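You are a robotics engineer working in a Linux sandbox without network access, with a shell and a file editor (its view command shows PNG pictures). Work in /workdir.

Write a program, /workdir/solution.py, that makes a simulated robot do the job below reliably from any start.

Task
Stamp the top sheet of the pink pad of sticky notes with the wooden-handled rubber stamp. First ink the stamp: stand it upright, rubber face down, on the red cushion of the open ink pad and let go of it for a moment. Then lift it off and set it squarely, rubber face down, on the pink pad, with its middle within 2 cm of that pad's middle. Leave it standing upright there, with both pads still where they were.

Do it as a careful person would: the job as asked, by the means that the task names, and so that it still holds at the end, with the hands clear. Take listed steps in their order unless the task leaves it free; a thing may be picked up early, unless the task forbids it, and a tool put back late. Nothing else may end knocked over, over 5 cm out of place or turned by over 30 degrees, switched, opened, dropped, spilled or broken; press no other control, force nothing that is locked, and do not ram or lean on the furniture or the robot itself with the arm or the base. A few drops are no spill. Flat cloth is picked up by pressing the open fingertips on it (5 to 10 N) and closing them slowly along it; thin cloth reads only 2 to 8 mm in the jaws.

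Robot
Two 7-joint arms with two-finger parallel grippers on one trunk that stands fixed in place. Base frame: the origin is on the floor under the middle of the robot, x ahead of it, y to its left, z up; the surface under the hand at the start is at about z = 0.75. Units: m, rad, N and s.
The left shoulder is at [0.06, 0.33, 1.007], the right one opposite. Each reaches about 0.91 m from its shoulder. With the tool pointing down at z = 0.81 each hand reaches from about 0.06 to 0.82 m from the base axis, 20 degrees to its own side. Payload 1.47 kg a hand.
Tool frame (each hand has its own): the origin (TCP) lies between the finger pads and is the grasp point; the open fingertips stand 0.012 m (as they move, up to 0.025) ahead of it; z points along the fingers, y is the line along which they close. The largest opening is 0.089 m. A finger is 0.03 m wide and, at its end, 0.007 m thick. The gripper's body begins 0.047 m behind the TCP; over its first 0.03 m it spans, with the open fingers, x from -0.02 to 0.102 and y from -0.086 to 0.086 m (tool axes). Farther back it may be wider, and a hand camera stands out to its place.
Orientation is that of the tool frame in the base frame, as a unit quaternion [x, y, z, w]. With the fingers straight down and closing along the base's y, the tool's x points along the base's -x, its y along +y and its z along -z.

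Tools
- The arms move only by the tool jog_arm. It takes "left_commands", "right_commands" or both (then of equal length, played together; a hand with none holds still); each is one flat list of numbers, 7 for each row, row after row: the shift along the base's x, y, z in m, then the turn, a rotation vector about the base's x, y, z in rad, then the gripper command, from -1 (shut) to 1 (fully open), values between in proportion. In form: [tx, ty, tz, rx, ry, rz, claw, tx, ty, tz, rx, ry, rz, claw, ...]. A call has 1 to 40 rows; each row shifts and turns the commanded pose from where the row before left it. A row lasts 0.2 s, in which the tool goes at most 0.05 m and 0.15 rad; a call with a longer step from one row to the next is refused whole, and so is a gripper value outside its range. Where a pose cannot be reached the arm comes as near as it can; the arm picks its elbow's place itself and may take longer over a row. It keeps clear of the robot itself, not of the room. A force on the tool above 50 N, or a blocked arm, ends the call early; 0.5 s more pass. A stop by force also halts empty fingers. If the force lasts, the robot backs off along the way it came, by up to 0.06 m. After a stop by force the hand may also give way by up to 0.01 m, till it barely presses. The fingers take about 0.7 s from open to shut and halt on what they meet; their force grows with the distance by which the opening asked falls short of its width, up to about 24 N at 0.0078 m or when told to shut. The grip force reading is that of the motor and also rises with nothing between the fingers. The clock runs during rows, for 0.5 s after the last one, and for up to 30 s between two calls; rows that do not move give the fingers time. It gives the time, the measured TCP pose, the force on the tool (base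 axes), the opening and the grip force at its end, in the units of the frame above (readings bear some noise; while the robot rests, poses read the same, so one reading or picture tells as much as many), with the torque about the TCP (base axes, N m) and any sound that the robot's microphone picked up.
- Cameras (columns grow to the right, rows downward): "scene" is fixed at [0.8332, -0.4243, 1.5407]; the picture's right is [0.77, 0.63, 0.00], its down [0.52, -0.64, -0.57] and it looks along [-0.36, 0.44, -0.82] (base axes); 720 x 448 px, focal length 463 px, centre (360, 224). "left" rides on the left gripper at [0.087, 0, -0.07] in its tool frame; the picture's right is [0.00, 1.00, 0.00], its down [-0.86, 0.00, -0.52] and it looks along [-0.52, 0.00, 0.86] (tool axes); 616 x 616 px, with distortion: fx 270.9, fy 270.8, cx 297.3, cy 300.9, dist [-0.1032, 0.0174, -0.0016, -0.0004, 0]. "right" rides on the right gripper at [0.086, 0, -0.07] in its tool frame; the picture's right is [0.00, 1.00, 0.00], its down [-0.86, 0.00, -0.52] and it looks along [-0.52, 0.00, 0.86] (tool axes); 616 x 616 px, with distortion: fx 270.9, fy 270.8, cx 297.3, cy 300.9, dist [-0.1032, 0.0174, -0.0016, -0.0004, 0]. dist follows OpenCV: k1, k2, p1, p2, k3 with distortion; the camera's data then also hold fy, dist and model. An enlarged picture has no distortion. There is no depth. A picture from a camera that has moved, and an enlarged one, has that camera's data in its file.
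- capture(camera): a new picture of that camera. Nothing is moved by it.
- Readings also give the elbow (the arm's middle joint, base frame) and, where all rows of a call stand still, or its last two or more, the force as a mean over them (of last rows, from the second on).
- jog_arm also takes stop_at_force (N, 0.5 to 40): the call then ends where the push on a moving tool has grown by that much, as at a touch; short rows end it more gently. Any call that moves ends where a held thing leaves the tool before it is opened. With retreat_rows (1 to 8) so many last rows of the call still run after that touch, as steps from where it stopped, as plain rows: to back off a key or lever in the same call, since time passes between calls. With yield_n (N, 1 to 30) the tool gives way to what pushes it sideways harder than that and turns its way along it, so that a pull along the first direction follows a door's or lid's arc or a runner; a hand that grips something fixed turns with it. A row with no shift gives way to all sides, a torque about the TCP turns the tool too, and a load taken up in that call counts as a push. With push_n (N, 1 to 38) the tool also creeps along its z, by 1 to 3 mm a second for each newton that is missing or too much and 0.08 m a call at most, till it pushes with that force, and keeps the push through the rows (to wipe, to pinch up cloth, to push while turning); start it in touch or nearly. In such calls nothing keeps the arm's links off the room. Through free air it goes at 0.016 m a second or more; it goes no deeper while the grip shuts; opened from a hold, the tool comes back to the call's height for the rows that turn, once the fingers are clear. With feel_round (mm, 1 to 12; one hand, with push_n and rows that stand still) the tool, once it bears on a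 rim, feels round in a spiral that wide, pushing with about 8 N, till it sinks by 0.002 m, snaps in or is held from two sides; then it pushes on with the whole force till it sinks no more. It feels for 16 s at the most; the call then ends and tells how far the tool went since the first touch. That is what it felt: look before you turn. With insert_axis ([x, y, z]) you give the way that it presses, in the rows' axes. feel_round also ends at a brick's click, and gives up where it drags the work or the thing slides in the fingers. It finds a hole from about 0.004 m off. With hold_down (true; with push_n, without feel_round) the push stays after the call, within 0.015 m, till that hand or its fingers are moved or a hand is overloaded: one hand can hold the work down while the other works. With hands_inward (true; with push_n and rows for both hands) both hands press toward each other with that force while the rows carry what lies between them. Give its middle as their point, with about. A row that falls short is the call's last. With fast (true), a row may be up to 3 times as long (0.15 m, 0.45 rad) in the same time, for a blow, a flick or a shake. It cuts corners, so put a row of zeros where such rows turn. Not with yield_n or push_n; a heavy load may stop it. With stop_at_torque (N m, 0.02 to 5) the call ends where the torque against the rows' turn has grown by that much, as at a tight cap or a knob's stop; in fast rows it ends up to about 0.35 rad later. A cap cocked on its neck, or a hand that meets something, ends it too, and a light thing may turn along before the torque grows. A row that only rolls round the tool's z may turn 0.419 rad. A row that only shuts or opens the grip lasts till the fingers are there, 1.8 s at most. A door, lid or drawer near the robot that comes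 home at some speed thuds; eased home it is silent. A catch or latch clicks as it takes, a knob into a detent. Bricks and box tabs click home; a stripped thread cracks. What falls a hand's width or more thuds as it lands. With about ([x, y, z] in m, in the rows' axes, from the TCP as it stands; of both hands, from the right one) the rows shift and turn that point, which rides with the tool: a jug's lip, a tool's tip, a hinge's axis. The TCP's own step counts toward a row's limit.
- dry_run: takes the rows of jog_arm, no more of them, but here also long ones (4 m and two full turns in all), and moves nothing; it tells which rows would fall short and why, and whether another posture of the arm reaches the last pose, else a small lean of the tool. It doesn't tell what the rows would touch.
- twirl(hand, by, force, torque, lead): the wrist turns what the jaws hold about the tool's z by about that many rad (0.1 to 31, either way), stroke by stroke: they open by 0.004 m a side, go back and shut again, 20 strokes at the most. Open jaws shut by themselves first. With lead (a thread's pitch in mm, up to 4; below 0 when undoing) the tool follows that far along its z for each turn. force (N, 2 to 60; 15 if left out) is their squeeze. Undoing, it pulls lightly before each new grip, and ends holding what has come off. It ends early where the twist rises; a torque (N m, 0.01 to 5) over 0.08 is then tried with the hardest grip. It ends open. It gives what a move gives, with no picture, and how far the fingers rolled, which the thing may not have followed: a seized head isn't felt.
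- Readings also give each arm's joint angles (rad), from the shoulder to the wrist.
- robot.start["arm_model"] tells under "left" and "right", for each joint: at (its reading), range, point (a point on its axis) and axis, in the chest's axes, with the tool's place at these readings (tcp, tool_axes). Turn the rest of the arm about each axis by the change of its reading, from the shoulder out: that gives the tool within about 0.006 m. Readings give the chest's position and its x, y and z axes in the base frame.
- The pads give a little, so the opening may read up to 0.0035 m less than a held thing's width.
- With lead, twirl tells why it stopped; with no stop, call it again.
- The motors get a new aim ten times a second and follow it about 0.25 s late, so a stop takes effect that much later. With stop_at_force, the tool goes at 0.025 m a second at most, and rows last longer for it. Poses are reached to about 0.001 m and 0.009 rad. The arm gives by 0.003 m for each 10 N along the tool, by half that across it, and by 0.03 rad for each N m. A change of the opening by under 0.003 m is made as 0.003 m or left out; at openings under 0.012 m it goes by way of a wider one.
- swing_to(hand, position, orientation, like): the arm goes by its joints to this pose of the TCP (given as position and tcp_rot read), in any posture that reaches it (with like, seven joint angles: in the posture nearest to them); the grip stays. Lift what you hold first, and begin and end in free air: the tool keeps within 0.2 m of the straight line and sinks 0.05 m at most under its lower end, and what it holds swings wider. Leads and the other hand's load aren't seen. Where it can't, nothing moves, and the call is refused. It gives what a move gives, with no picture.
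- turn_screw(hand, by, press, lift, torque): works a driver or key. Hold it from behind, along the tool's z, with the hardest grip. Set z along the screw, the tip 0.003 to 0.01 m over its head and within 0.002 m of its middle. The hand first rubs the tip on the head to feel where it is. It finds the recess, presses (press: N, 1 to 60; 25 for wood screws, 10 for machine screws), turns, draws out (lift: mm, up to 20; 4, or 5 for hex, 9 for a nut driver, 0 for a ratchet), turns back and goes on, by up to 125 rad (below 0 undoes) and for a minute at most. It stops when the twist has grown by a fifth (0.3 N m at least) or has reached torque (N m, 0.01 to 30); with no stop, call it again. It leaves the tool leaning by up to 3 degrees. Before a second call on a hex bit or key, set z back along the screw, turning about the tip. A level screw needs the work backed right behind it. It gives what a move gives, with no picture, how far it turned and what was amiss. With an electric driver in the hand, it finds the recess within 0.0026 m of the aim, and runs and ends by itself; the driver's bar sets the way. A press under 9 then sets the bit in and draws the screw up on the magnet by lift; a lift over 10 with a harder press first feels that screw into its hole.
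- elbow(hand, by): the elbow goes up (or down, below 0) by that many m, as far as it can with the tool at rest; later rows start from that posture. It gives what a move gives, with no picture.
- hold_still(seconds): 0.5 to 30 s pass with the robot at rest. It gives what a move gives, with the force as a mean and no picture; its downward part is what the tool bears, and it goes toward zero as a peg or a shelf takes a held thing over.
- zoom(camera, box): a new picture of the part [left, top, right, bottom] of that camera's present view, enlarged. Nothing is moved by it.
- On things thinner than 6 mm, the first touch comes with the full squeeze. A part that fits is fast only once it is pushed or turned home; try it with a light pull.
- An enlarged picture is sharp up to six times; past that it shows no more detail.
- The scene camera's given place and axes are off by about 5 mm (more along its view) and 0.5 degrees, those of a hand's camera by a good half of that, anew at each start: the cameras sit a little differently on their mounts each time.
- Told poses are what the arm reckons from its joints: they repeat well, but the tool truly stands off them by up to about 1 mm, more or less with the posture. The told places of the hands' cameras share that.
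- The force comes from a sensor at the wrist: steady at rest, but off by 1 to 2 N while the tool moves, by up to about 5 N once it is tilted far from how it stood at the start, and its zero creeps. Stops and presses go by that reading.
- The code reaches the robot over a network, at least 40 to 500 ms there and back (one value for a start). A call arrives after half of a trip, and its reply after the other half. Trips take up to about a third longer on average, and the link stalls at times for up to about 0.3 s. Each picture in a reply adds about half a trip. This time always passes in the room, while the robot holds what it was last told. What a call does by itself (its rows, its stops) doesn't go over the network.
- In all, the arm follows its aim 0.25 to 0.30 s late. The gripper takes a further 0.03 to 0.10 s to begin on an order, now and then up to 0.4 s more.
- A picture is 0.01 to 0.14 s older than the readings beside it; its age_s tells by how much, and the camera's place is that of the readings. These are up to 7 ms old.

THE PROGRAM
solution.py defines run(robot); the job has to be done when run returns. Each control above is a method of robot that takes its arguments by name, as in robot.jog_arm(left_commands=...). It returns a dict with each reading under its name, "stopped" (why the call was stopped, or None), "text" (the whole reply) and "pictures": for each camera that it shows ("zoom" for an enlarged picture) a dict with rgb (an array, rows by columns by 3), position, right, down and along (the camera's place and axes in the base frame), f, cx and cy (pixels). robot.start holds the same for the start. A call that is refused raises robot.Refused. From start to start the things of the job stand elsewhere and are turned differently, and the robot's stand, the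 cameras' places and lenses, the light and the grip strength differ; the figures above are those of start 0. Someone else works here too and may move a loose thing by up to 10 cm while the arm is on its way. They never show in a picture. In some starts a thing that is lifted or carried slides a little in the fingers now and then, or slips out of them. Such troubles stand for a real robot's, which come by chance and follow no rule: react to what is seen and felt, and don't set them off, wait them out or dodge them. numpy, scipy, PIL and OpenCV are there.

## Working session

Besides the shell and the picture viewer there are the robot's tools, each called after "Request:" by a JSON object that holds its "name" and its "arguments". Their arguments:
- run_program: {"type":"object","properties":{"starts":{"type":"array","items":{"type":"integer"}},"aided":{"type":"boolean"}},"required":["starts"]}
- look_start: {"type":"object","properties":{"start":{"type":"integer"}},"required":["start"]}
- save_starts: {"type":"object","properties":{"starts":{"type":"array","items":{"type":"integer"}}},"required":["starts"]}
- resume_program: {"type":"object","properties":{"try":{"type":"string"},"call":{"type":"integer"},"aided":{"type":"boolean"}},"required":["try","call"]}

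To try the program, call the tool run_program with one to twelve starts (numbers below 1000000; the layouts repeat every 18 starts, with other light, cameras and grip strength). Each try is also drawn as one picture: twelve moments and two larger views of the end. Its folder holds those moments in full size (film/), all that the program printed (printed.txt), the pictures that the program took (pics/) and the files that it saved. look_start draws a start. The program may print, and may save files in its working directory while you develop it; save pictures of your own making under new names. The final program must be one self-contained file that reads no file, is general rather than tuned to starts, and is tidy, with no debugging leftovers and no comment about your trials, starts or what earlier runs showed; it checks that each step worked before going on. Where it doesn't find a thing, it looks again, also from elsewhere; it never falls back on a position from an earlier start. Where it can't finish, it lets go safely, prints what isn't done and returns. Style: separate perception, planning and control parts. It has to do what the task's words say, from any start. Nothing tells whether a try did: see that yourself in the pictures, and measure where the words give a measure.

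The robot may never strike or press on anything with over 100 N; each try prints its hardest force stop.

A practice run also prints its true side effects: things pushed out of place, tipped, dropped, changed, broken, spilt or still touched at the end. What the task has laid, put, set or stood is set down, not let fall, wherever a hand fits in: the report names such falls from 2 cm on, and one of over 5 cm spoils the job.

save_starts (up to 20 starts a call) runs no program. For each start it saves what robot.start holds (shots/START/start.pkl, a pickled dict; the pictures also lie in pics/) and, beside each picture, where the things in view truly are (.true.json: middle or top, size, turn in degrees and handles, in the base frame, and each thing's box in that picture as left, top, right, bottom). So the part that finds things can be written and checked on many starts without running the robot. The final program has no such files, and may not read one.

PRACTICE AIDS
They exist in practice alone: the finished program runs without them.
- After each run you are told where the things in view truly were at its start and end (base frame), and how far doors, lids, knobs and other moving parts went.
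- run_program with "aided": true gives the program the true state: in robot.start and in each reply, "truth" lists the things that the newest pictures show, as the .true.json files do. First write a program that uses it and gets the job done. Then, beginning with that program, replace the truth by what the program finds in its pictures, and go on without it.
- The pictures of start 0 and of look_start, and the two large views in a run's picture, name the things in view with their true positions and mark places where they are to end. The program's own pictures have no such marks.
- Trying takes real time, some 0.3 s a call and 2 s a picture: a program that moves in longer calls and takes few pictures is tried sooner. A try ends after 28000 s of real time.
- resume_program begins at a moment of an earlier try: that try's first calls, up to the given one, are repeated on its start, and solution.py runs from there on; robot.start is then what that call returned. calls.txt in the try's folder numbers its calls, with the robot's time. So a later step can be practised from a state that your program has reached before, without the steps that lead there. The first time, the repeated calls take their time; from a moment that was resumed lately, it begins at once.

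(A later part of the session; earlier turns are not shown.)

```bash
cd /workdir; cat src/a_head.py src/b_percept.py
```

```text
"""Ink a rubber stamp on the ink pad, then stand it on the pink sticky notes.

Perception fits the outlines of the known shapes to colour maps of the pictures.
Planning picks the hand and a grasp that reach both ends of a carry.
Control moves the arms, and the job ties these together and checks each step.
"""
from contextlib import suppress
from dataclasses import dataclass

import cv2
import numpy as np
from scipy.spatial.transform import Rotation

UP = np.array([0.0, 0.0, 1.0])
TABLE_Z = 0.75


# ---------------------------------------------------------------- geometry

def unit(vectors):
    return vectors / (np.linalg.norm(vectors, axis=-1, keepdims=True) + 1e-12)


def wrap(angle, period=2 * np.pi):
    return (angle + period / 2) % period - period / 2


def about(axis, angle=1.0):
    """The matrix of a turn about an axis."""
    return cv2.Rodrigues(np.asarray(axis, float) * angle)[0]


def turn_vector(rotation):
    return Rotation.from_matrix(rotation).as_rotvec()


def distance(a, b):
    """Horizontal distance of two points."""
    return float(np.hypot(a[0] - b[0], a[1] - b[1]))


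@dataclass(eq=False)
class Pose:
    position: np.ndarray
    rotation: np.ndarray

    def __matmul__(self, other):
        return Pose(self.place(other.position), self.rotation @ other.rotation)

    def inverse(self):
        return Pose(-self.position @ self.rotation, self.rotation.T)

    def place(self, points):
        return np.asarray(points) @ self.rotation.T + self.position

    def shifted(self, by):
        return Pose(self.position + by, self.rotation)

    def turned(self, rotation, pivot):
        return Pose(pivot + rotation @ (self.position - pivot), rotation @ self.rotation)

    def axis(self, index):
        return self.rotation[:, index]

    def near(self, other, metres, radians):
        return (np.linalg.norm(self.position - other.position) <= metres
                and np.linalg.norm(turn_vector(self.rotation @ other.rotation.T)) <= radians)

    @property
    def yaw(self):
        return np.arctan2(-self.rotation[0, 1], self.rotation[1, 1])

    @property
    def tilt(self):
        return np.arccos(np.clip(self.rotation[2, 2], -1, 1))

    @property
    def lean(self):
        """Of a tool, from fingers straight down; positive with its camera on the low side."""
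        return np.arctan2(-self.rotation[2, 0], -self.rotation[2, 2])


def standing(position, yaw):
    return Pose(np.array(position, float), about(UP, yaw))


# ---------------------------------------------------------------- perception

def slab(length, width, levels, corner=0.0):
    """Corner points of a box round the z axis, with its upright edges chamfered."""
    return np.array([[sx * (length / 2 - dx), sy * (width / 2 - corner + dx), z]
                     for sx in (-1, 1) for sy in (-1, 1) for dx in {0.0, corner} for z in levels])


def lathe(profile):
    """Points of a solid of revolution, given as (height, radius) pairs."""
    angles = np.linspace(0, 2 * np.pi, 24, endpoint=False)
    return np.array([[r * np.cos(a), r * np.sin(a), z] for z, r in profile for a in angles])


@dataclass(eq=False)
class Shape:
    """A thing as convex parts in its own frame, and the colour map that shows it."""
    name: str
    colour: str
    parts: list
    period: float = 2 * np.pi   # the turn about z after which it looks the same
    spill_penalty: float = 1.0  # how much its colour outside the outline counts against a pose
    height: float = TABLE_Z     # of its frame when it stands on the table
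    patches: tuple = ()         # flat shapes of other colours on it, each with the way it faces


KNOB = np.array([0.0, 0.0, 0.061])
KNOB_WIDTH = 0.031
BLOCK_SIZE = (0.0605, 0.0302)
LABEL = Shape("label", "white", [slab(0.049, 0.0, [0.005, 0.014]) - [0, 0.015, 0]])
RUBBER = Shape("rubber", "any red", [slab(0.059, 0.029, [0.0, 0.003])])
STAMP = Shape("stamp", "wood", [
    slab(*BLOCK_SIZE, [0.002, 0.015], corner=0.0015),
    lathe([(0.015, 0.009), (0.035, 0.0067)]),
    lathe([(0.035, 0.0067), (0.055, 0.0147), (0.061, 0.0154), (0.066, 0.0147), (0.072, 0.0098),
           (0.077, 0.0005)]),
], patches=((LABEL, [0, -1, 0]), (RUBBER, [0, 0, -1])))
CUSHION = Shape("ink cushion", "red", [slab(0.100, 0.062, [0.0])], np.pi, 3.0, TABLE_Z + 0.014)
NOTES = Shape("pink pad", "pink", [slab(0.076, 0.076, [0.0])], np.pi / 2, 3.0, TABLE_Z + 0.010)
OPEN_FINGER = np.array([[x, y, z] for x in (-0.0145, 0.0155) for y, z in
                        ((0.0445, 0.0105), (0.0512, 0.0105), (0.0528, -0.022), (0.0445, -0.022))])
FINGERS = Shape("open fingers", "dark", [OPEN_FINGER, OPEN_FINGER * [1, -1, 1]])
WORK_AREA = (np.array([0.28, -0.62]), np.array([0.95, 0.36]))


def ramp(values, zero, one):
    return np.clip((values - zero) / (one - zero), 0, 1)


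def share_of_peak(image, size):
    """Each value as a share of the highest near it, which keeps blur from widening a patch."""
    return image / (cv2.dilate(image, np.ones((size, size))) + 1)


def grid(low, high, step):
    xs, ys = (np.arange(a, b + step / 2, step) for a, b in zip(low, high))
    return np.stack(np.meshgrid(xs, ys, [0.0]), axis=-1).reshape(-1, 3)


class View:
    """One picture: its camera and, for each colour of the job, a map from 0 to 1."""

    def __init__(self, picture):
        self.camera = picture
        self.eye = np.array(picture["position"], float)
        self.axes = np.array([picture["right"], picture["down"], picture["along"]], float)
        rgb = cv2.GaussianBlur(picture["rgb"].astype(np.float32), (0, 0), 0.9)
        r, g, b = rgb[..., 0], rgb[..., 1], rgb[..., 2]
        hue = np.degrees(np.arctan2(np.sqrt(3) * (g - b), 2 * r - g - b))
        saturation = (r - rgb.min(axis=2)) / (r + 1)
        # Colours are taken relative to the table's, which cancels the camera's colour cast.
        woody = (hue > 25) & (hue < 50) & (saturation > 0.28)
        redder = self._table_median(hue, woody, 38.0) - hue
        red_ratio, blue_ratio = (np.log((channel + 2) / (g + 2)) for channel in (r, b))
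        red_ratio -= self._table_median(red_ratio, woody, 0.22)
        blue_ratio -= self._table_median(blue_ratio, woody, -0.53)
        lit, overexposed = ramp(r, 20, 40), ramp(r, 245, 254)
        red = ramp(red_ratio, 0.18, 0.3) * ramp(blue_ratio, 0.18, 0.3) * lit
        pink = (ramp(red_ratio + 0.1 * overexposed, -0.11, -0.04) * ramp(red_ratio, 0.28, 0.18)
                * ramp(blue_ratio, 0.3, 0.42) * ramp(blue_ratio, 1.15, 1.0) * ramp(r, 45, 65))
        # This mix of the ratios is the same in shade and in glare, and higher on the stamp than the table.
        wood = (ramp(red_ratio + 0.35 * blue_ratio, 0.015, 0.064) * ramp(redder, 26, 18)
                * ramp(saturation, 0.18, 0.3) * lit)
        self.maps = {"wood": cv2.medianBlur(wood.astype(np.float32), 5),
                     "any red": red,
                     "red": red * ramp(share_of_peak((r - g) * red, 11), 0.3, 0.8),
                     "pink": pink * ramp(share_of_peak(r * pink, 41), 0.55, 0.8),
                     "white": ramp(red_ratio, -0.06, -0.12) * ramp(blue_ratio, 0.25, 0.4) * ramp(r, 90, 130),
                     "dark": ramp(r / self._table_median(r, woody, 130.0), 0.75, 0.35),
                     "bare": np.maximum(woody * ramp(np.abs(redder), 12, 9), wood)}

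    def _table_median(self, image, woody, usual):
        values = self._sample(np.where(woody, image, np.nan), grid(*WORK_AREA, 0.005) + TABLE_Z * UP)
        values = values[np.isfinite(values)]
        return np.median(values) if len(values) > 200 else usual

    def pixels(self, points):
        """Where points show in the picture; far outside it for those out of sight."""
        local = ((points - self.eye) @ self.axes.T).astype(np.float32)
        depth = np.maximum(local[..., 2], 1e-3)
        x, y = local[..., 0] / depth, local[..., 1] / depth
        rr = x * x + y * y
        hidden = rr > 4
        camera = self.camera
        if camera.get("dist") is not None:
            k1, k2, p1, p2, k3 = map(float, camera["dist"])
            rr = np.minimum(rr, 4)
            gain = 1 + rr * (k1 + rr * (k2 + rr * k3))
            x, y = (x * gain + 2 * p1 * x * y + p2 * (rr + 2 * x * x),
                    y * gain + 2 * p2 * x * y + p1 * (rr + 2 * y * y))
        u = camera["cx"] + camera["f"] * x
        v = camera["cy"] + camera.get("fy", camera["f"]) * y
        return np.where(hidden, -99, u).astype(np.float32), np.where(hidden, -99, v).astype(np.float32)

    def _sample(self, image, points):
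        u, v = (np.ravel(c) for c in self.pixels(points))
        rows = -(-len(u) // 1024)
        u, v = (np.resize(c, (rows, 1024)) for c in (u, v))
        values = cv2.remap(image.astype(np.float32, copy=False), u, v, cv2.INTER_LINEAR,
                           borderMode=cv2.BORDER_CONSTANT, borderValue=float("nan"))
        return values.ravel()[:points.size // 3].reshape(points.shape[:-1])

    def sample(self, colour, points):
        """The colour map at these points of the room; NaN outside the picture."""
        return self._sample(self.maps[colour], points)

    def pixel_size(self, point):
        return np.linalg.norm(point - self.eye) / self.camera["f"]


def rim(points, eye, spacing):
    """Evenly spaced points on a convex part's outline, their normals, and those of its sides."""
    rays = points - eye
    ahead = unit(rays.mean(axis=0))
    side = unit(np.cross(ahead, np.eye(3)[np.argmin(np.abs(ahead))]))
    depths = rays @ ahead
    flat = rays @ np.array([side, np.cross(ahead, side)]).T * (depths.mean() / depths)[:, None]
    order = cv2.convexHull((flat * 1000).astype(np.float32), returnPoints=False).ravel()
    order = np.append(order, order[0])
    planes = unit(np.cross(rays[order[:-1]], rays[order[1:]]))
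    planes *= -np.sign(planes @ ahead)[:, None]
    way = np.append(0, np.cumsum(np.linalg.norm(np.diff(flat[order], axis=0), axis=1)))
    at = np.arange(spacing / 2, way[-1], spacing)
    samples = np.stack([np.interp(at, way, column) for column in points[order].T], axis=1)
    return samples, planes[np.searchsorted(way, at) - 1], planes


def outline(shape, pose, eye, spacing):
    """The shape's and its patches' borders as seen from the eye: (shape, points, outward normals)."""
    towards_eye = unit(pose.inverse().place(eye))
    patches = [patch for patch, facing in shape.patches if towards_eye @ facing > 0.08]
    owners = [shape] * len(shape.parts) + patches
    rims = [rim(pose.place(part), eye, spacing) for owner in (shape, *patches) for part in owner.parts]
    points, normals = (np.vstack([each[k] for each in rims]) for k in (0, 1))
    sources = np.repeat(owners, [len(samples) for samples, _, _ in rims])
    rays = points - eye + 0.002 * np.array([-normals, normals])
    shown = np.full(rays.shape[:2], None)  # what is seen just inside and just outside each point
    for owner, (_, _, planes) in zip(owners, rims):
        shown[(rays @ planes.T).max(axis=-1) < 0] = owner
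    # Facing sideways, a white patch takes on the table's colour: it shows by where the shape's ends.
    dull = [patch for patch, facing in shape.patches
            if patch.colour == "white" and pose.rotation[2] @ facing < 0.5]
    inward = (shown[0] == sources) & np.isin(sources, dull) & (shown[1] == shape)
    free = (shown[0] == sources) & (shown[1] != sources) & ~inward
    normals[inward] *= -1
    borders = [(shape, free & (sources == shape) | inward)]
    borders += [(patch, free & (sources == patch)) for patch in patches if patch not in dull]
    return [(owner, points[kept], normals[kept]) for owner, kept in borders if kept.any()]


def contrast(view, borders, gap, shift=0.0):
    """Mean drop of the colours across their borders."""
    drops = [view.sample(shape.colour, points + shift - gap * normals)
             - view.sample(shape.colour, points + shift + gap * normals) * shape.spill_penalty
             for shape, points, normals in borders]
    return np.nan_to_num(np.concatenate(drops, axis=-1)).mean(axis=-1)


def find_edges(view, borders, reach, width):
    """The borders' points and normals, how far along each the colour drops, and by how much."""
    step = width / 3
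    count = int(np.ceil(reach / step)) + 3
    offsets = np.arange(-count, count + 1) * step
    values = np.vstack([view.sample(shape.colour, points[:, None] + offsets[:, None] * normals[:, None])
                        for shape, points, normals in borders])
    windows = np.lib.stride_tricks.sliding_window_view(values, 7, axis=1)
    drops = np.nan_to_num(windows @ np.array([1, 1, 1, 0, -1, -1, -1]) / 3)
    offsets = offsets[3:-3]
    best = np.argmax(drops * (1 - 0.4 * (offsets / offsets[-1]) ** 2), axis=1)
    strength = drops[np.arange(len(best)), best]
    near = np.abs(np.arange(len(offsets)) - best[:, None]) <= 2
    weights = near * np.maximum(drops - 0.5 * strength[:, None], 0) + 1e-9
    points, normals = (np.vstack([border[k] for border in borders]) for k in (1, 2))
    return points, normals, weights @ offsets / weights.sum(axis=1), strength


@dataclass(eq=False)
class Sighting:
    pose: Pose
    score: float    # contrast along the outline, 0 to 1
    support: float  # share of the outline that has an edge on it


LEAST_SCORE, CLEAR_SCORE = 0.3, 0.45
ON_PLANE = np.array([0.02, 0.02, 0, 0, 0, 0.5])
IN_FINGERS = np.array([0.0003, 0.0003, 0.004, 0.1, 0.1, 0.1])
ANYHOW = np.array([0.02, 0.02, 0.01, 0.15, 0.15, 0.5])


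def best_of(sightings):
    return max(sightings, key=lambda sighting: sighting.score, default=None)


def edge_width(view, pose):
    return max(0.0018, 2 * view.pixel_size(pose.position))


def judge(views, shape, pose):
    """The sighting of a shape in exactly this pose."""
    marks = []
    for view in views:
        width = edge_width(view, pose)
        borders = outline(shape, pose, view.eye, 0.0025)
        _, _, offsets, strength = find_edges(view, borders, 2 * width, width)
        marks.append((contrast(view, borders, 1.2 * width),
                      np.mean((strength > 0.2) & (np.abs(offsets) < 0.7 * width))))
    return Sighting(pose, *map(float, np.mean(marks, axis=0)))


def fit(views, shape, guess, spread=ON_PLANE):
    """Draw the outline onto the pictures' edges; spread is the guess's error in x, y, z and turns."""
    pose, total = guess, np.zeros(6)
    width = max(edge_width(view, guess) for view in views)
    for reach in np.maximum([0.008, 0.006, 0.005, 0.004, 0.003, 0.003, 0.002, 0.002], width):
        edges = [find_edges(view, outline(shape, pose, view.eye, 0.0025), reach, width) for view in views]
        points, normals, offsets, strength = map(np.concatenate, zip(*edges))
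        pivot = pose.place(shape.parts[-1].mean(axis=0))
        slopes = np.hstack([normals, np.cross(points - pivot, normals)]) * spread
        change = np.zeros(6)
        for _ in range(3):
            misses = (offsets - slopes @ change) / (0.3 * reach)
            weights = ramp(strength, 0.12, 0.5) / (1 + misses ** 2) ** 2 / (0.6 * reach) ** 2
            weighted = slopes.T * weights
            change = np.linalg.solve(weighted @ slopes + np.eye(6), weighted @ offsets - total)
        total += change
        change = change * spread
        pose = pose.turned(about(change[3:]), pivot).shifted(change[:3])
    return judge(views, shape, pose)


def search(view, shape, rests, low, high, count=3):
    """The best sightings within an x-y box; rests are the poses the thing may have at x = y = 0."""
    step, tile = 0.006, 0.06
    shifts = grid(np.full(2, (step - tile) / 2), np.full(2, (tile - step) / 2), step)
    middle, reach = (low + high) / 2, np.maximum(np.ceil((high - low) / tile - 1e-6) - 1, 0) * tile / 2
    guesses = []
    for centre in grid(middle - reach, middle + reach, tile):
        if not np.nansum(view.sample(shape.colour, centre + shifts + rests[0].position)) > 2:
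            continue
        for rest in rests:
            scores = contrast(view, outline(shape, rest.shifted(centre), view.eye, 0.007), 0.004,
                              shifts[:, None])
            guesses.append((scores.max(), rest.shifted(centre + shifts[scores.argmax()])))
    guesses.sort(key=lambda guess: -guess[0])
    places = []
    for score, guess in guesses:
        if score < max(0.05, 0.5 * guesses[0][0]):
            break
        place = next((p for p in places if distance(p[0].position, guess.position) < 0.035), None)
        if place is None and len(places) < count:
            places.append([guess])
        elif place is not None and len(place) < 6:
            place.append(guess)
    return [best_of(fit([view], shape, guess) for guess in place) for place in places]


def turns_of(pose, period, step):
    """The pose turned about the upright through its origin, in steps through one period."""
    return [pose.turned(about(UP, yaw), pose.position) for yaw in np.arange(0, period - 0.01, step)]


def rests_like(shape, pose):
    """The poses at x = y = 0 in which the thing rests as it does in this one."""
    return turns_of(pose.shifted(pose.position * [-1, -1, 0]), shape.period, shape.period / 16)


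def upright_rests(shape):
    return rests_like(shape, standing(shape.height * UP, 0.0))


def fallen_rests():
    """The stamp's poses on a long side, and those on an end of its block and its knob."""
    families = []
    for axis, angle, height in (([1, 0, 0], np.pi / 2, 0.016), ([0, 1, 0], 1.88, 0.034)):
        lying = [Pose((TABLE_Z + height) * UP, about(axis, sign * angle)) for sign in (-1, 1)]
        families.append([rest for pose in lying for rest in rests_like(STAMP, pose)])
    return families


def around(position, reach):
    return position[:2] - reach, position[:2] + reach


def locate(views, shape, families, area):
    """The pose that the views bear out best, as the clearest of them shows it; None if none does."""
    best, best_total = None, 0.0
    for view in views:
        for found in (s for rests in families for s in search(view, shape, rests, *area)):
            if found.score < LEAST_SCORE:
                continue
            position = found.pose.position
            rest = found.pose.shifted(position * [-1, -1, 0])
            others = [s for other in views if other is not view
                      for s in search(other, shape, [rest], *around(position, 0.03), count=1)]
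            total = found.score + 0.9 * sum(max(s.score - 0.15, 0) for s in others)
            if total > best_total:
                best, best_total = found, total
    return best


def resting_stamp(views, area):
    """The stamp's pose, standing, lying or leaning on something, from views of two sides; or None."""
    guesses = []
    for view in views:
        for rests in (upright_rests(STAMP), *fallen_rests()):
            for found in search(view, STAMP, rests, *area, count=2):
                ray = view.eye - found.pose.position
                guesses += [found.pose.shifted(lift * ray / ray[2]) for lift in (0.0, 0.012)]
    best = best_of(fit(views, STAMP, guess, ANYHOW) for guess in guesses)
    if best is None or best.score < LEAST_SCORE:
        return None
    pose = fit(views, STAMP, best.pose, ANYHOW).pose
    gap = pose.place(np.vstack(STAMP.parts))[:, 2].min() - TABLE_Z
    if gap < 0.005:  # it rests on the table, which tells its distance better than the views do
        ray = pose.position - np.mean([view.eye for view in views], axis=0)
        pose = pose.shifted(-gap * ray / ray[2])
    return standing(pose.position, pose.yaw) if pose.tilt < 0.1 else pose


def held_stamp(view, gripped, pinch_axis):
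    """The stamp's pose in the fingers: as it was gripped, unless it is clearly seen to have slid."""
    slid = fit([view], STAMP, gripped, IN_FINGERS)
    if slid.score > CLEAR_SCORE and not slid.pose.near(gripped, 0.009, 0.11):
        return slid.pose
    kept = fit([view], STAMP, gripped, ON_PLANE / 4)
    if kept.score > CLEAR_SCORE:
        return kept.pose
    swings = (gripped.turned(about(pinch_axis, angle), gripped.place(KNOB))
              for angle in np.radians(np.arange(-90, 91, 12)))
    swung = best_of(fit([view], STAMP, guess, IN_FINGERS) for guess in swings)
    return swung.pose if swung.score > max(kept.score + 0.12, LEAST_SCORE) else gripped


def bareness(views, place, radius):
    """The share of the table round this place that the views show to be bare, but for the stamp."""
    shifts = grid(np.full(2, -radius), np.full(2, radius), 0.005)
    points = np.append(place[:2], TABLE_Z + 0.008) + shifts[np.linalg.norm(shifts, axis=1) <= radius]
    return np.nan_to_num([view.sample("bare", points) for view in views]).max(axis=0).mean()


def mount_error(view, tool):
    """How far a hand camera sits off its told place (tool axes), by where it shows the open fingers."""
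    seen = fit([view], FINGERS, tool, np.array([0.005, 0.005, 0.005, 0, 0, 0]))
    return -tool.inverse().place(seen.pose.position) if seen.support > 0.6 else None
```

```bash
cd /workdir; cat src/c_plan.py src/d_control.py
```

```text
# ---------------------------------------------------------------- planning

STAND_OFF = 0.08           # from where the hand looks before it grips and after it lets go
CARRY_Z = TABLE_Z + 0.105  # of the carried knob: however the stamp swings, it clears the low things
LOOK_Z = TABLE_Z + 0.15    # of the hand while it inspects the stamp
TRAVEL_Z = TABLE_Z + 0.22  # of the empty hand
BEST_LEAN = np.radians(10)  # at which the hand's camera sees both the knob and the block
FINGER_SWEEP = slab(0.03, 0.066, [0.0, 0.024])
HAND_BODY = np.vstack([slab(0.122, 0.172, [-0.047]) + [0.041, 0, 0], slab(0.11, 0.11, [-0.12])])


def tool_rotation(heading, lean=0.0):
    return about(UP, heading) @ about([0, 1, 0], np.pi - lean)


def backed_off(tool):
    return tool.shifted(-STAND_OFF * tool.axis(2))


def carrying(tool, held):
    """The tool pose straight over this one at which the held stamp is at carrying height."""
    return tool.shifted((CARRY_Z - (tool @ held).place(KNOB)[2]) * UP)


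def goals_on(pad, pad_pose):
    """The poses of the stamp in the middle of a pad, with its edges along the pad's."""
    return turns_of(pad_pose, 2 * np.pi, pad.period)


def goals_standing(place):
    return turns_of(standing([*place[:2], TABLE_Z], 0.0), 2 * np.pi, np.pi / 6)


def goals_facing(stamp, place, shoulder):
    """Poses of a fallen stamp at this place from which that shoulder's arm can right it."""
    moved = stamp.shifted((place - stamp.place(KNOB / 2)) * [1, 1, 0])
    turned = (moved.turned(about(UP, yaw), place) for yaw in np.radians(np.arange(0, 360, 15)))
    return [goal for goal in turned if unit(goal.axis(2)[:2]) @ unit((shoulder - place)[:2]) > 0.8]


class Reach:
    """Where one arm can put its tool, judged by its link lengths and the roll of its wrist."""

    def __init__(self, start, side):
        model = start["arm_model"][side]
        shoulder, elbow, wrist = np.array(model["point"])[[0, 3, 4]]
        forward, hand = np.array(model["tool_axes"][2]), model["tcp"] - wrist
        self.shoulder = shoulder + start["chest position"]
        self.stretch = np.linalg.norm(elbow - shoulder) + np.linalg.norm(wrist - elbow)
        self.hand_length = hand @ forward
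        self.hand_offset = np.linalg.norm(hand - self.hand_length * forward)
        self.shoulder_sense = np.sign(model["axis"][0][2])
        self.roll_sense = np.sign(-forward @ model["axis"][6])

    def bearing(self, position):
        return np.arctan2(*(position - self.shoulder)[1::-1])

    def wind(self, tool):
        """How far the wrist is rolled from the middle of its range."""
        return wrap(tool.yaw - self.bearing(tool.position) - np.pi)

    def twist(self, tool, wind, target):
        """The turn about the upright from tool to target that doesn't roll the wrist past its end."""
        change = self.wind(target) - wind
        if abs(wrap(change)) < 0.3:
            change = wrap(change)
        return change + self.bearing(target.position) - self.bearing(tool.position)

    def stages(self, tool, wind, target, step, turn):
        """Poses from tool to target, both included, that are at most this step and turn apart."""
        twist = self.twist(tool, wind, target)
        swing = turn_vector(about(UP, -twist) @ target.rotation @ tool.rotation.T)
        shift = target.position - tool.position
        count = 1 + int(max(np.linalg.norm(shift) / step, (abs(twist) + np.linalg.norm(swing)) / turn))
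        return [Pose(tool.position + s * shift, about(UP, twist * s) @ about(swing, s) @ tool.rotation)
                for s in np.linspace(0, 1, count + 1)]

    def slack(self, tool):
        """How much the arm lacks of being fully stretched."""
        wrist = tool.position - self.hand_length * tool.axis(2) - self.shoulder
        along = wrist @ tool.axis(2)
        across = np.linalg.norm(wrist - along * tool.axis(2))
        return self.stretch - np.hypot(along, across - self.hand_offset)

    def strain(self, tool):
        """A cost for nearing the arm's limits at this pose or just off it; infinite beyond them."""
        slack = min(self.slack(tool.shifted(0.04 * UP)), self.slack(backed_off(tool)) + 0.01)
        wind = abs(self.wind(tool))
        if slack < 0.012 or wind > 2.8:
            return np.inf
        return 30 * max(0.05 - slack, 0) + 2 * max(wind - 2.5, 0)

    def drawn_in(self, tool):
        """The tool pose, moved towards the shoulder if the arm is too short for it."""
        inward = unit((self.shoulder - tool.position) * [1, 1, 0])
        return tool.shifted(1.3 * max(0.035 - self.slack(tool), 0) * inward)

    def risen(self, tool):
        return self.drawn_in(tool.shifted(max(TRAVEL_Z - tool.position[2], 0) * UP))

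    def viewpoints(self, place):
        """Two poses side by side from which the hand's camera sees this place; aslant if it is far."""
        heading = self.bearing(place) + np.pi
        slant = np.clip(1.5 * (distance(place, self.shoulder) - 0.45), 0, 0.45)
        over = Pose(np.append(place[:2], LOOK_Z), tool_rotation(heading, -slant))
        return [self.drawn_in(over.shifted(about(UP, heading) @ [0.02 + 0.15 * slant, side, 0]))
                for side in (-0.06, 0.06)]

    def ready_pose(self, tool):
        """A pose in free air on the way to this one, with the same wind of the wrist."""
        span = distance(tool.position, self.shoulder)
        position = self.shoulder + (tool.position - self.shoulder) * np.clip(span, 0.35, 0.55) / span
        return Pose(np.append(position[:2], TRAVEL_Z), tool_rotation(tool.yaw))

    def posture(self, tool):
        """Rough joint angles for a tool that points down, with the elbow up over the arm's line."""
        return [float(self.shoulder_sense * self.bearing(tool.position)), 0.5, 0.0, 1.7, 0.0, 1.1,
                float(self.roll_sense * self.wind(tool))]


@dataclass(eq=False)
class Carry:
    """One way to move the stamp: the tool's poses as it grips and as it lets go."""
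    side: str
    grasp: Pose
    release: Pose
    held: Pose    # the stamp's pose in the tool frame
    width: float  # of what the fingers pinch
    cost: float

    @property
    def way(self):
        return [backed_off(self.grasp), self.grasp, carrying(self.grasp, self.held),
                carrying(self.release, self.held), self.release, backed_off(self.release)]

    def resembles(self, other):
        return (self.side == other.side and self.grasp.near(other.grasp, 0.03, 0.3)
                and self.release.near(other.release, 0.03, 0.3))


def lies(stamp):
    return stamp.tilt > 1


def clears_table(tool):
    return tool.axis(2)[2] < -0.3 and tool.place(HAND_BODY)[:, 2].min() > TABLE_Z + 0.025


def tool_rotations(least_lean, most_lean):
    """Orientations of the tool at every heading, with leans in this range of degrees."""
    return [tool_rotation(heading, lean) for heading in np.radians(np.arange(0, 360, 10))
            for lean in np.radians(np.arange(least_lean, most_lean + 1, 5))]


def knob_grasps(stamp):
    """Ways to pinch the knob across the stamp's axis: the tool's pose, the width and a cost."""
    knob = stamp.place(KNOB)
    depth = 0.011 if lies(stamp) else 0.003  # of the knob's middle beyond the TCP
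    for rotation in tool_rotations(-65, 35):
        _, along_y, along_z = stamp.axis(2) @ rotation
        if abs(along_y) > 0.3 or along_z > 0.6:
            continue
        grasp = Pose(knob - depth * rotation[:, 2], rotation)
        if lies(stamp):  # the fingers stay above what the knob lies on
            dip = knob[2] - KNOB_WIDTH / 2 + 0.002 - grasp.place(FINGER_SWEEP)[:, 2].min()
            grasp = grasp.shifted(max(dip, 0) * UP)
        x, _, z = grasp.inverse().place(knob)
        scant = max(abs(x) - 0.006, z - 0.017, 0)
        if scant < 0.0055 and clears_table(grasp):
            yield grasp, KNOB_WIDTH, 150 * scant + lies(stamp) * abs(along_y)


def block_grasps(stamp):
    """Ways to pinch a lying stamp's block, with the fingertips above the low things beside it."""
    corners = stamp.place(STAMP.parts[0])
    tips = np.append(corners[:, :2].mean(axis=0), corners[:, 2].min() + 0.017)
    level = np.abs(stamp.rotation[2, :2]).argmin()
    for rotation in tool_rotations(-15, 15):
        grasp = Pose(tips - 0.019 * rotation[:, 2], rotation)
        skew = 1 - abs(stamp.axis(level) @ grasp.axis(1))
        if skew < 0.06:
            yield grasp, BLOCK_SIZE[level], 40 * skew + 3 * abs(grasp.lean)


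def plan_carries(side, reach, wind, stamp, grasps, goals, handicap):
    """The ways for one arm, whose wrist now has this wind, to move the stamp to one of the goals."""
    carries = []
    for grasp, width, cost in grasps(stamp):
        held, grasp_wind = grasp.inverse() @ stamp, reach.wind(grasp)
        cost += handicap + 0.1 * abs(grasp_wind - wind) + reach.strain(grasp)
        for goal in goals if cost < np.inf else []:
            release = goal @ held.inverse()
            if release.lean < np.radians(-36) or not clears_table(release):
                continue
            total = (cost + 2 * abs(release.lean - BEST_LEAN) + (release.lean < -0.05)
                     + reach.strain(release) + 0.2 * abs(reach.twist(grasp, grasp_wind, release)))
            if total < np.inf:
                carries.append(Carry(side, grasp, release, held, width, total))
    return carries


def plan_releases(reach, tool, wind, held, goals):
    """The tool poses that put the held stamp on one of the goals, the easiest first."""
    releases = [goal @ held.inverse() for goal in goals]
    return sorted((r for r in releases if abs(reach.wind(r)) < 2.95 and clears_table(r)),
                  key=lambda r: min(reach.strain(r), 3) + 0.2 * abs(reach.twist(tool, wind, r)))


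# ---------------------------------------------------------------- control

OPEN, AJAR, SHUT = 1.0, 0.17, -1.0
MOST_ROWS = 40


class Setback(Exception):
    """A step failed in a way that another attempt may mend."""


class Arm:
    """One arm and its gripper; a move that doesn't end as asked raises Setback."""

    def __init__(self, robot, side):
        self.robot, self.side = robot, side
        self.reach = Reach(robot.start, side)
        self.reply = robot.start
        self.claw = OPEN
        self.in_posture = False

    def reading(self, name):
        return self.reply[f"{self.side}_{name}"]

    @property
    def pose(self):
        return Pose(np.array(self.reading("position")),
                    Rotation.from_quat(self.reading("tcp_rot")).as_matrix())

    @property
    def wind(self):
        roll = self.reach.roll_sense * self.reading("joint angles")[6]
        return roll + wrap(self.reach.wind(self.pose) - roll)

    @property
    def holds_something(self):
        return self.claw == SHUT and self.reading("opening") > 0.006

    def holds(self, width):
        return self.claw == SHUT and abs(self.reading("opening") - width) < 0.007

    def _rows(self, way, step, turn):
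        poses, wind = [self.pose], self.wind
        for target in way:
            for pose in self.reach.stages(poses[-1], wind, target, step, turn)[1:]:
                wind += wrap(self.reach.wind(pose) - wind)
                poses.append(pose)
        return [[*b.position - a.position, *turn_vector(b.rotation @ a.rotation.T), self.claw]
                for a, b in zip(poses, poses[1:])]

    def _commands(self, rows):
        return {f"{self.side}_commands": np.ravel(rows).tolist()}

    def can_follow(self, way):
        rows = self._rows(way, 0.15, 0.45)[:MOST_ROWS]
        return "would fall short" not in self.robot.dry_run(**self._commands(rows))["text"]

    def move(self, *way, step=0.04, turn=0.13, **options):
        """Go through these poses; True if a touch that the options ask for ended the move."""
        rows = self._rows(way, step, turn)
        for first in range(0, len(rows), MOST_ROWS):
            self.reply = self.robot.jog_arm(**self._commands(rows[first:first + MOST_ROWS]), **options)
            stopped = self.reply["stopped"]
            if stopped and "as much as was asked" in stopped:
                return True
            if stopped:
                raise Setback(stopped)
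        if not self.pose.near(way[-1], 0.006, 0.06):
            self.in_posture = False
            raise Setback(f"the {self.side} hand fell short")
        return False

    def rise(self):
        if self.pose.position[2] < TRAVEL_Z - 0.03:
            with suppress(Setback):
                self.move(self.reach.risen(self.pose))

    def travel(self, target):
        """Take the empty hand up, then to a pose in free air, with the elbow up."""
        self.rise()
        try:
            self.reply = self.robot.swing_to(
                hand=self.side, position=target.position.tolist(), like=self.reach.posture(target),
                orientation=Rotation.from_matrix(target.rotation).as_quat().tolist())
        except self.robot.Refused:
            self.move(target)
        self.in_posture = True

    def grip(self, claw):
        if claw != self.claw:
            self.claw = claw
            self.reply = self.robot.jog_arm(**self._commands([[0.0] * 6 + [claw]]))

    def touch_down(self, lowest):
        """Lower the held thing till it bears on something with a light push; False if it never does."""
        hanging = self.reading("contact_force")[2]
        for _ in range(3):
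            if not self.move(lowest, step=0.005, stop_at_force=3):
                return False
            self.move(self.pose.shifted(-0.002 * UP))
            if self.reading("contact_force")[2] - hanging > 1.2:
                return True
        return False


class Eyes:
    """Takes pictures, and corrects each hand camera's place by how it shows the open fingers."""

    def __init__(self, robot, arms):
        self.robot, self.arms = robot, arms
        self.mount_errors = {side: [] for side in arms}

    def view(self, camera, reply=None):
        view = View((reply or self.robot.capture(camera=camera))["pictures"][camera])
        if camera in self.arms:
            arm, errors = self.arms[camera], self.mount_errors[camera]
            error = mount_error(view, arm.pose) if arm.claw == OPEN else None
            if error is not None:
                errors.append(error)
            if errors:
                view.eye += arm.pose.rotation @ np.median(errors, axis=0)
        return view

    def all_views(self, reply=None):
        return [self.view(camera, reply) for camera in ("scene", *self.arms)]
```

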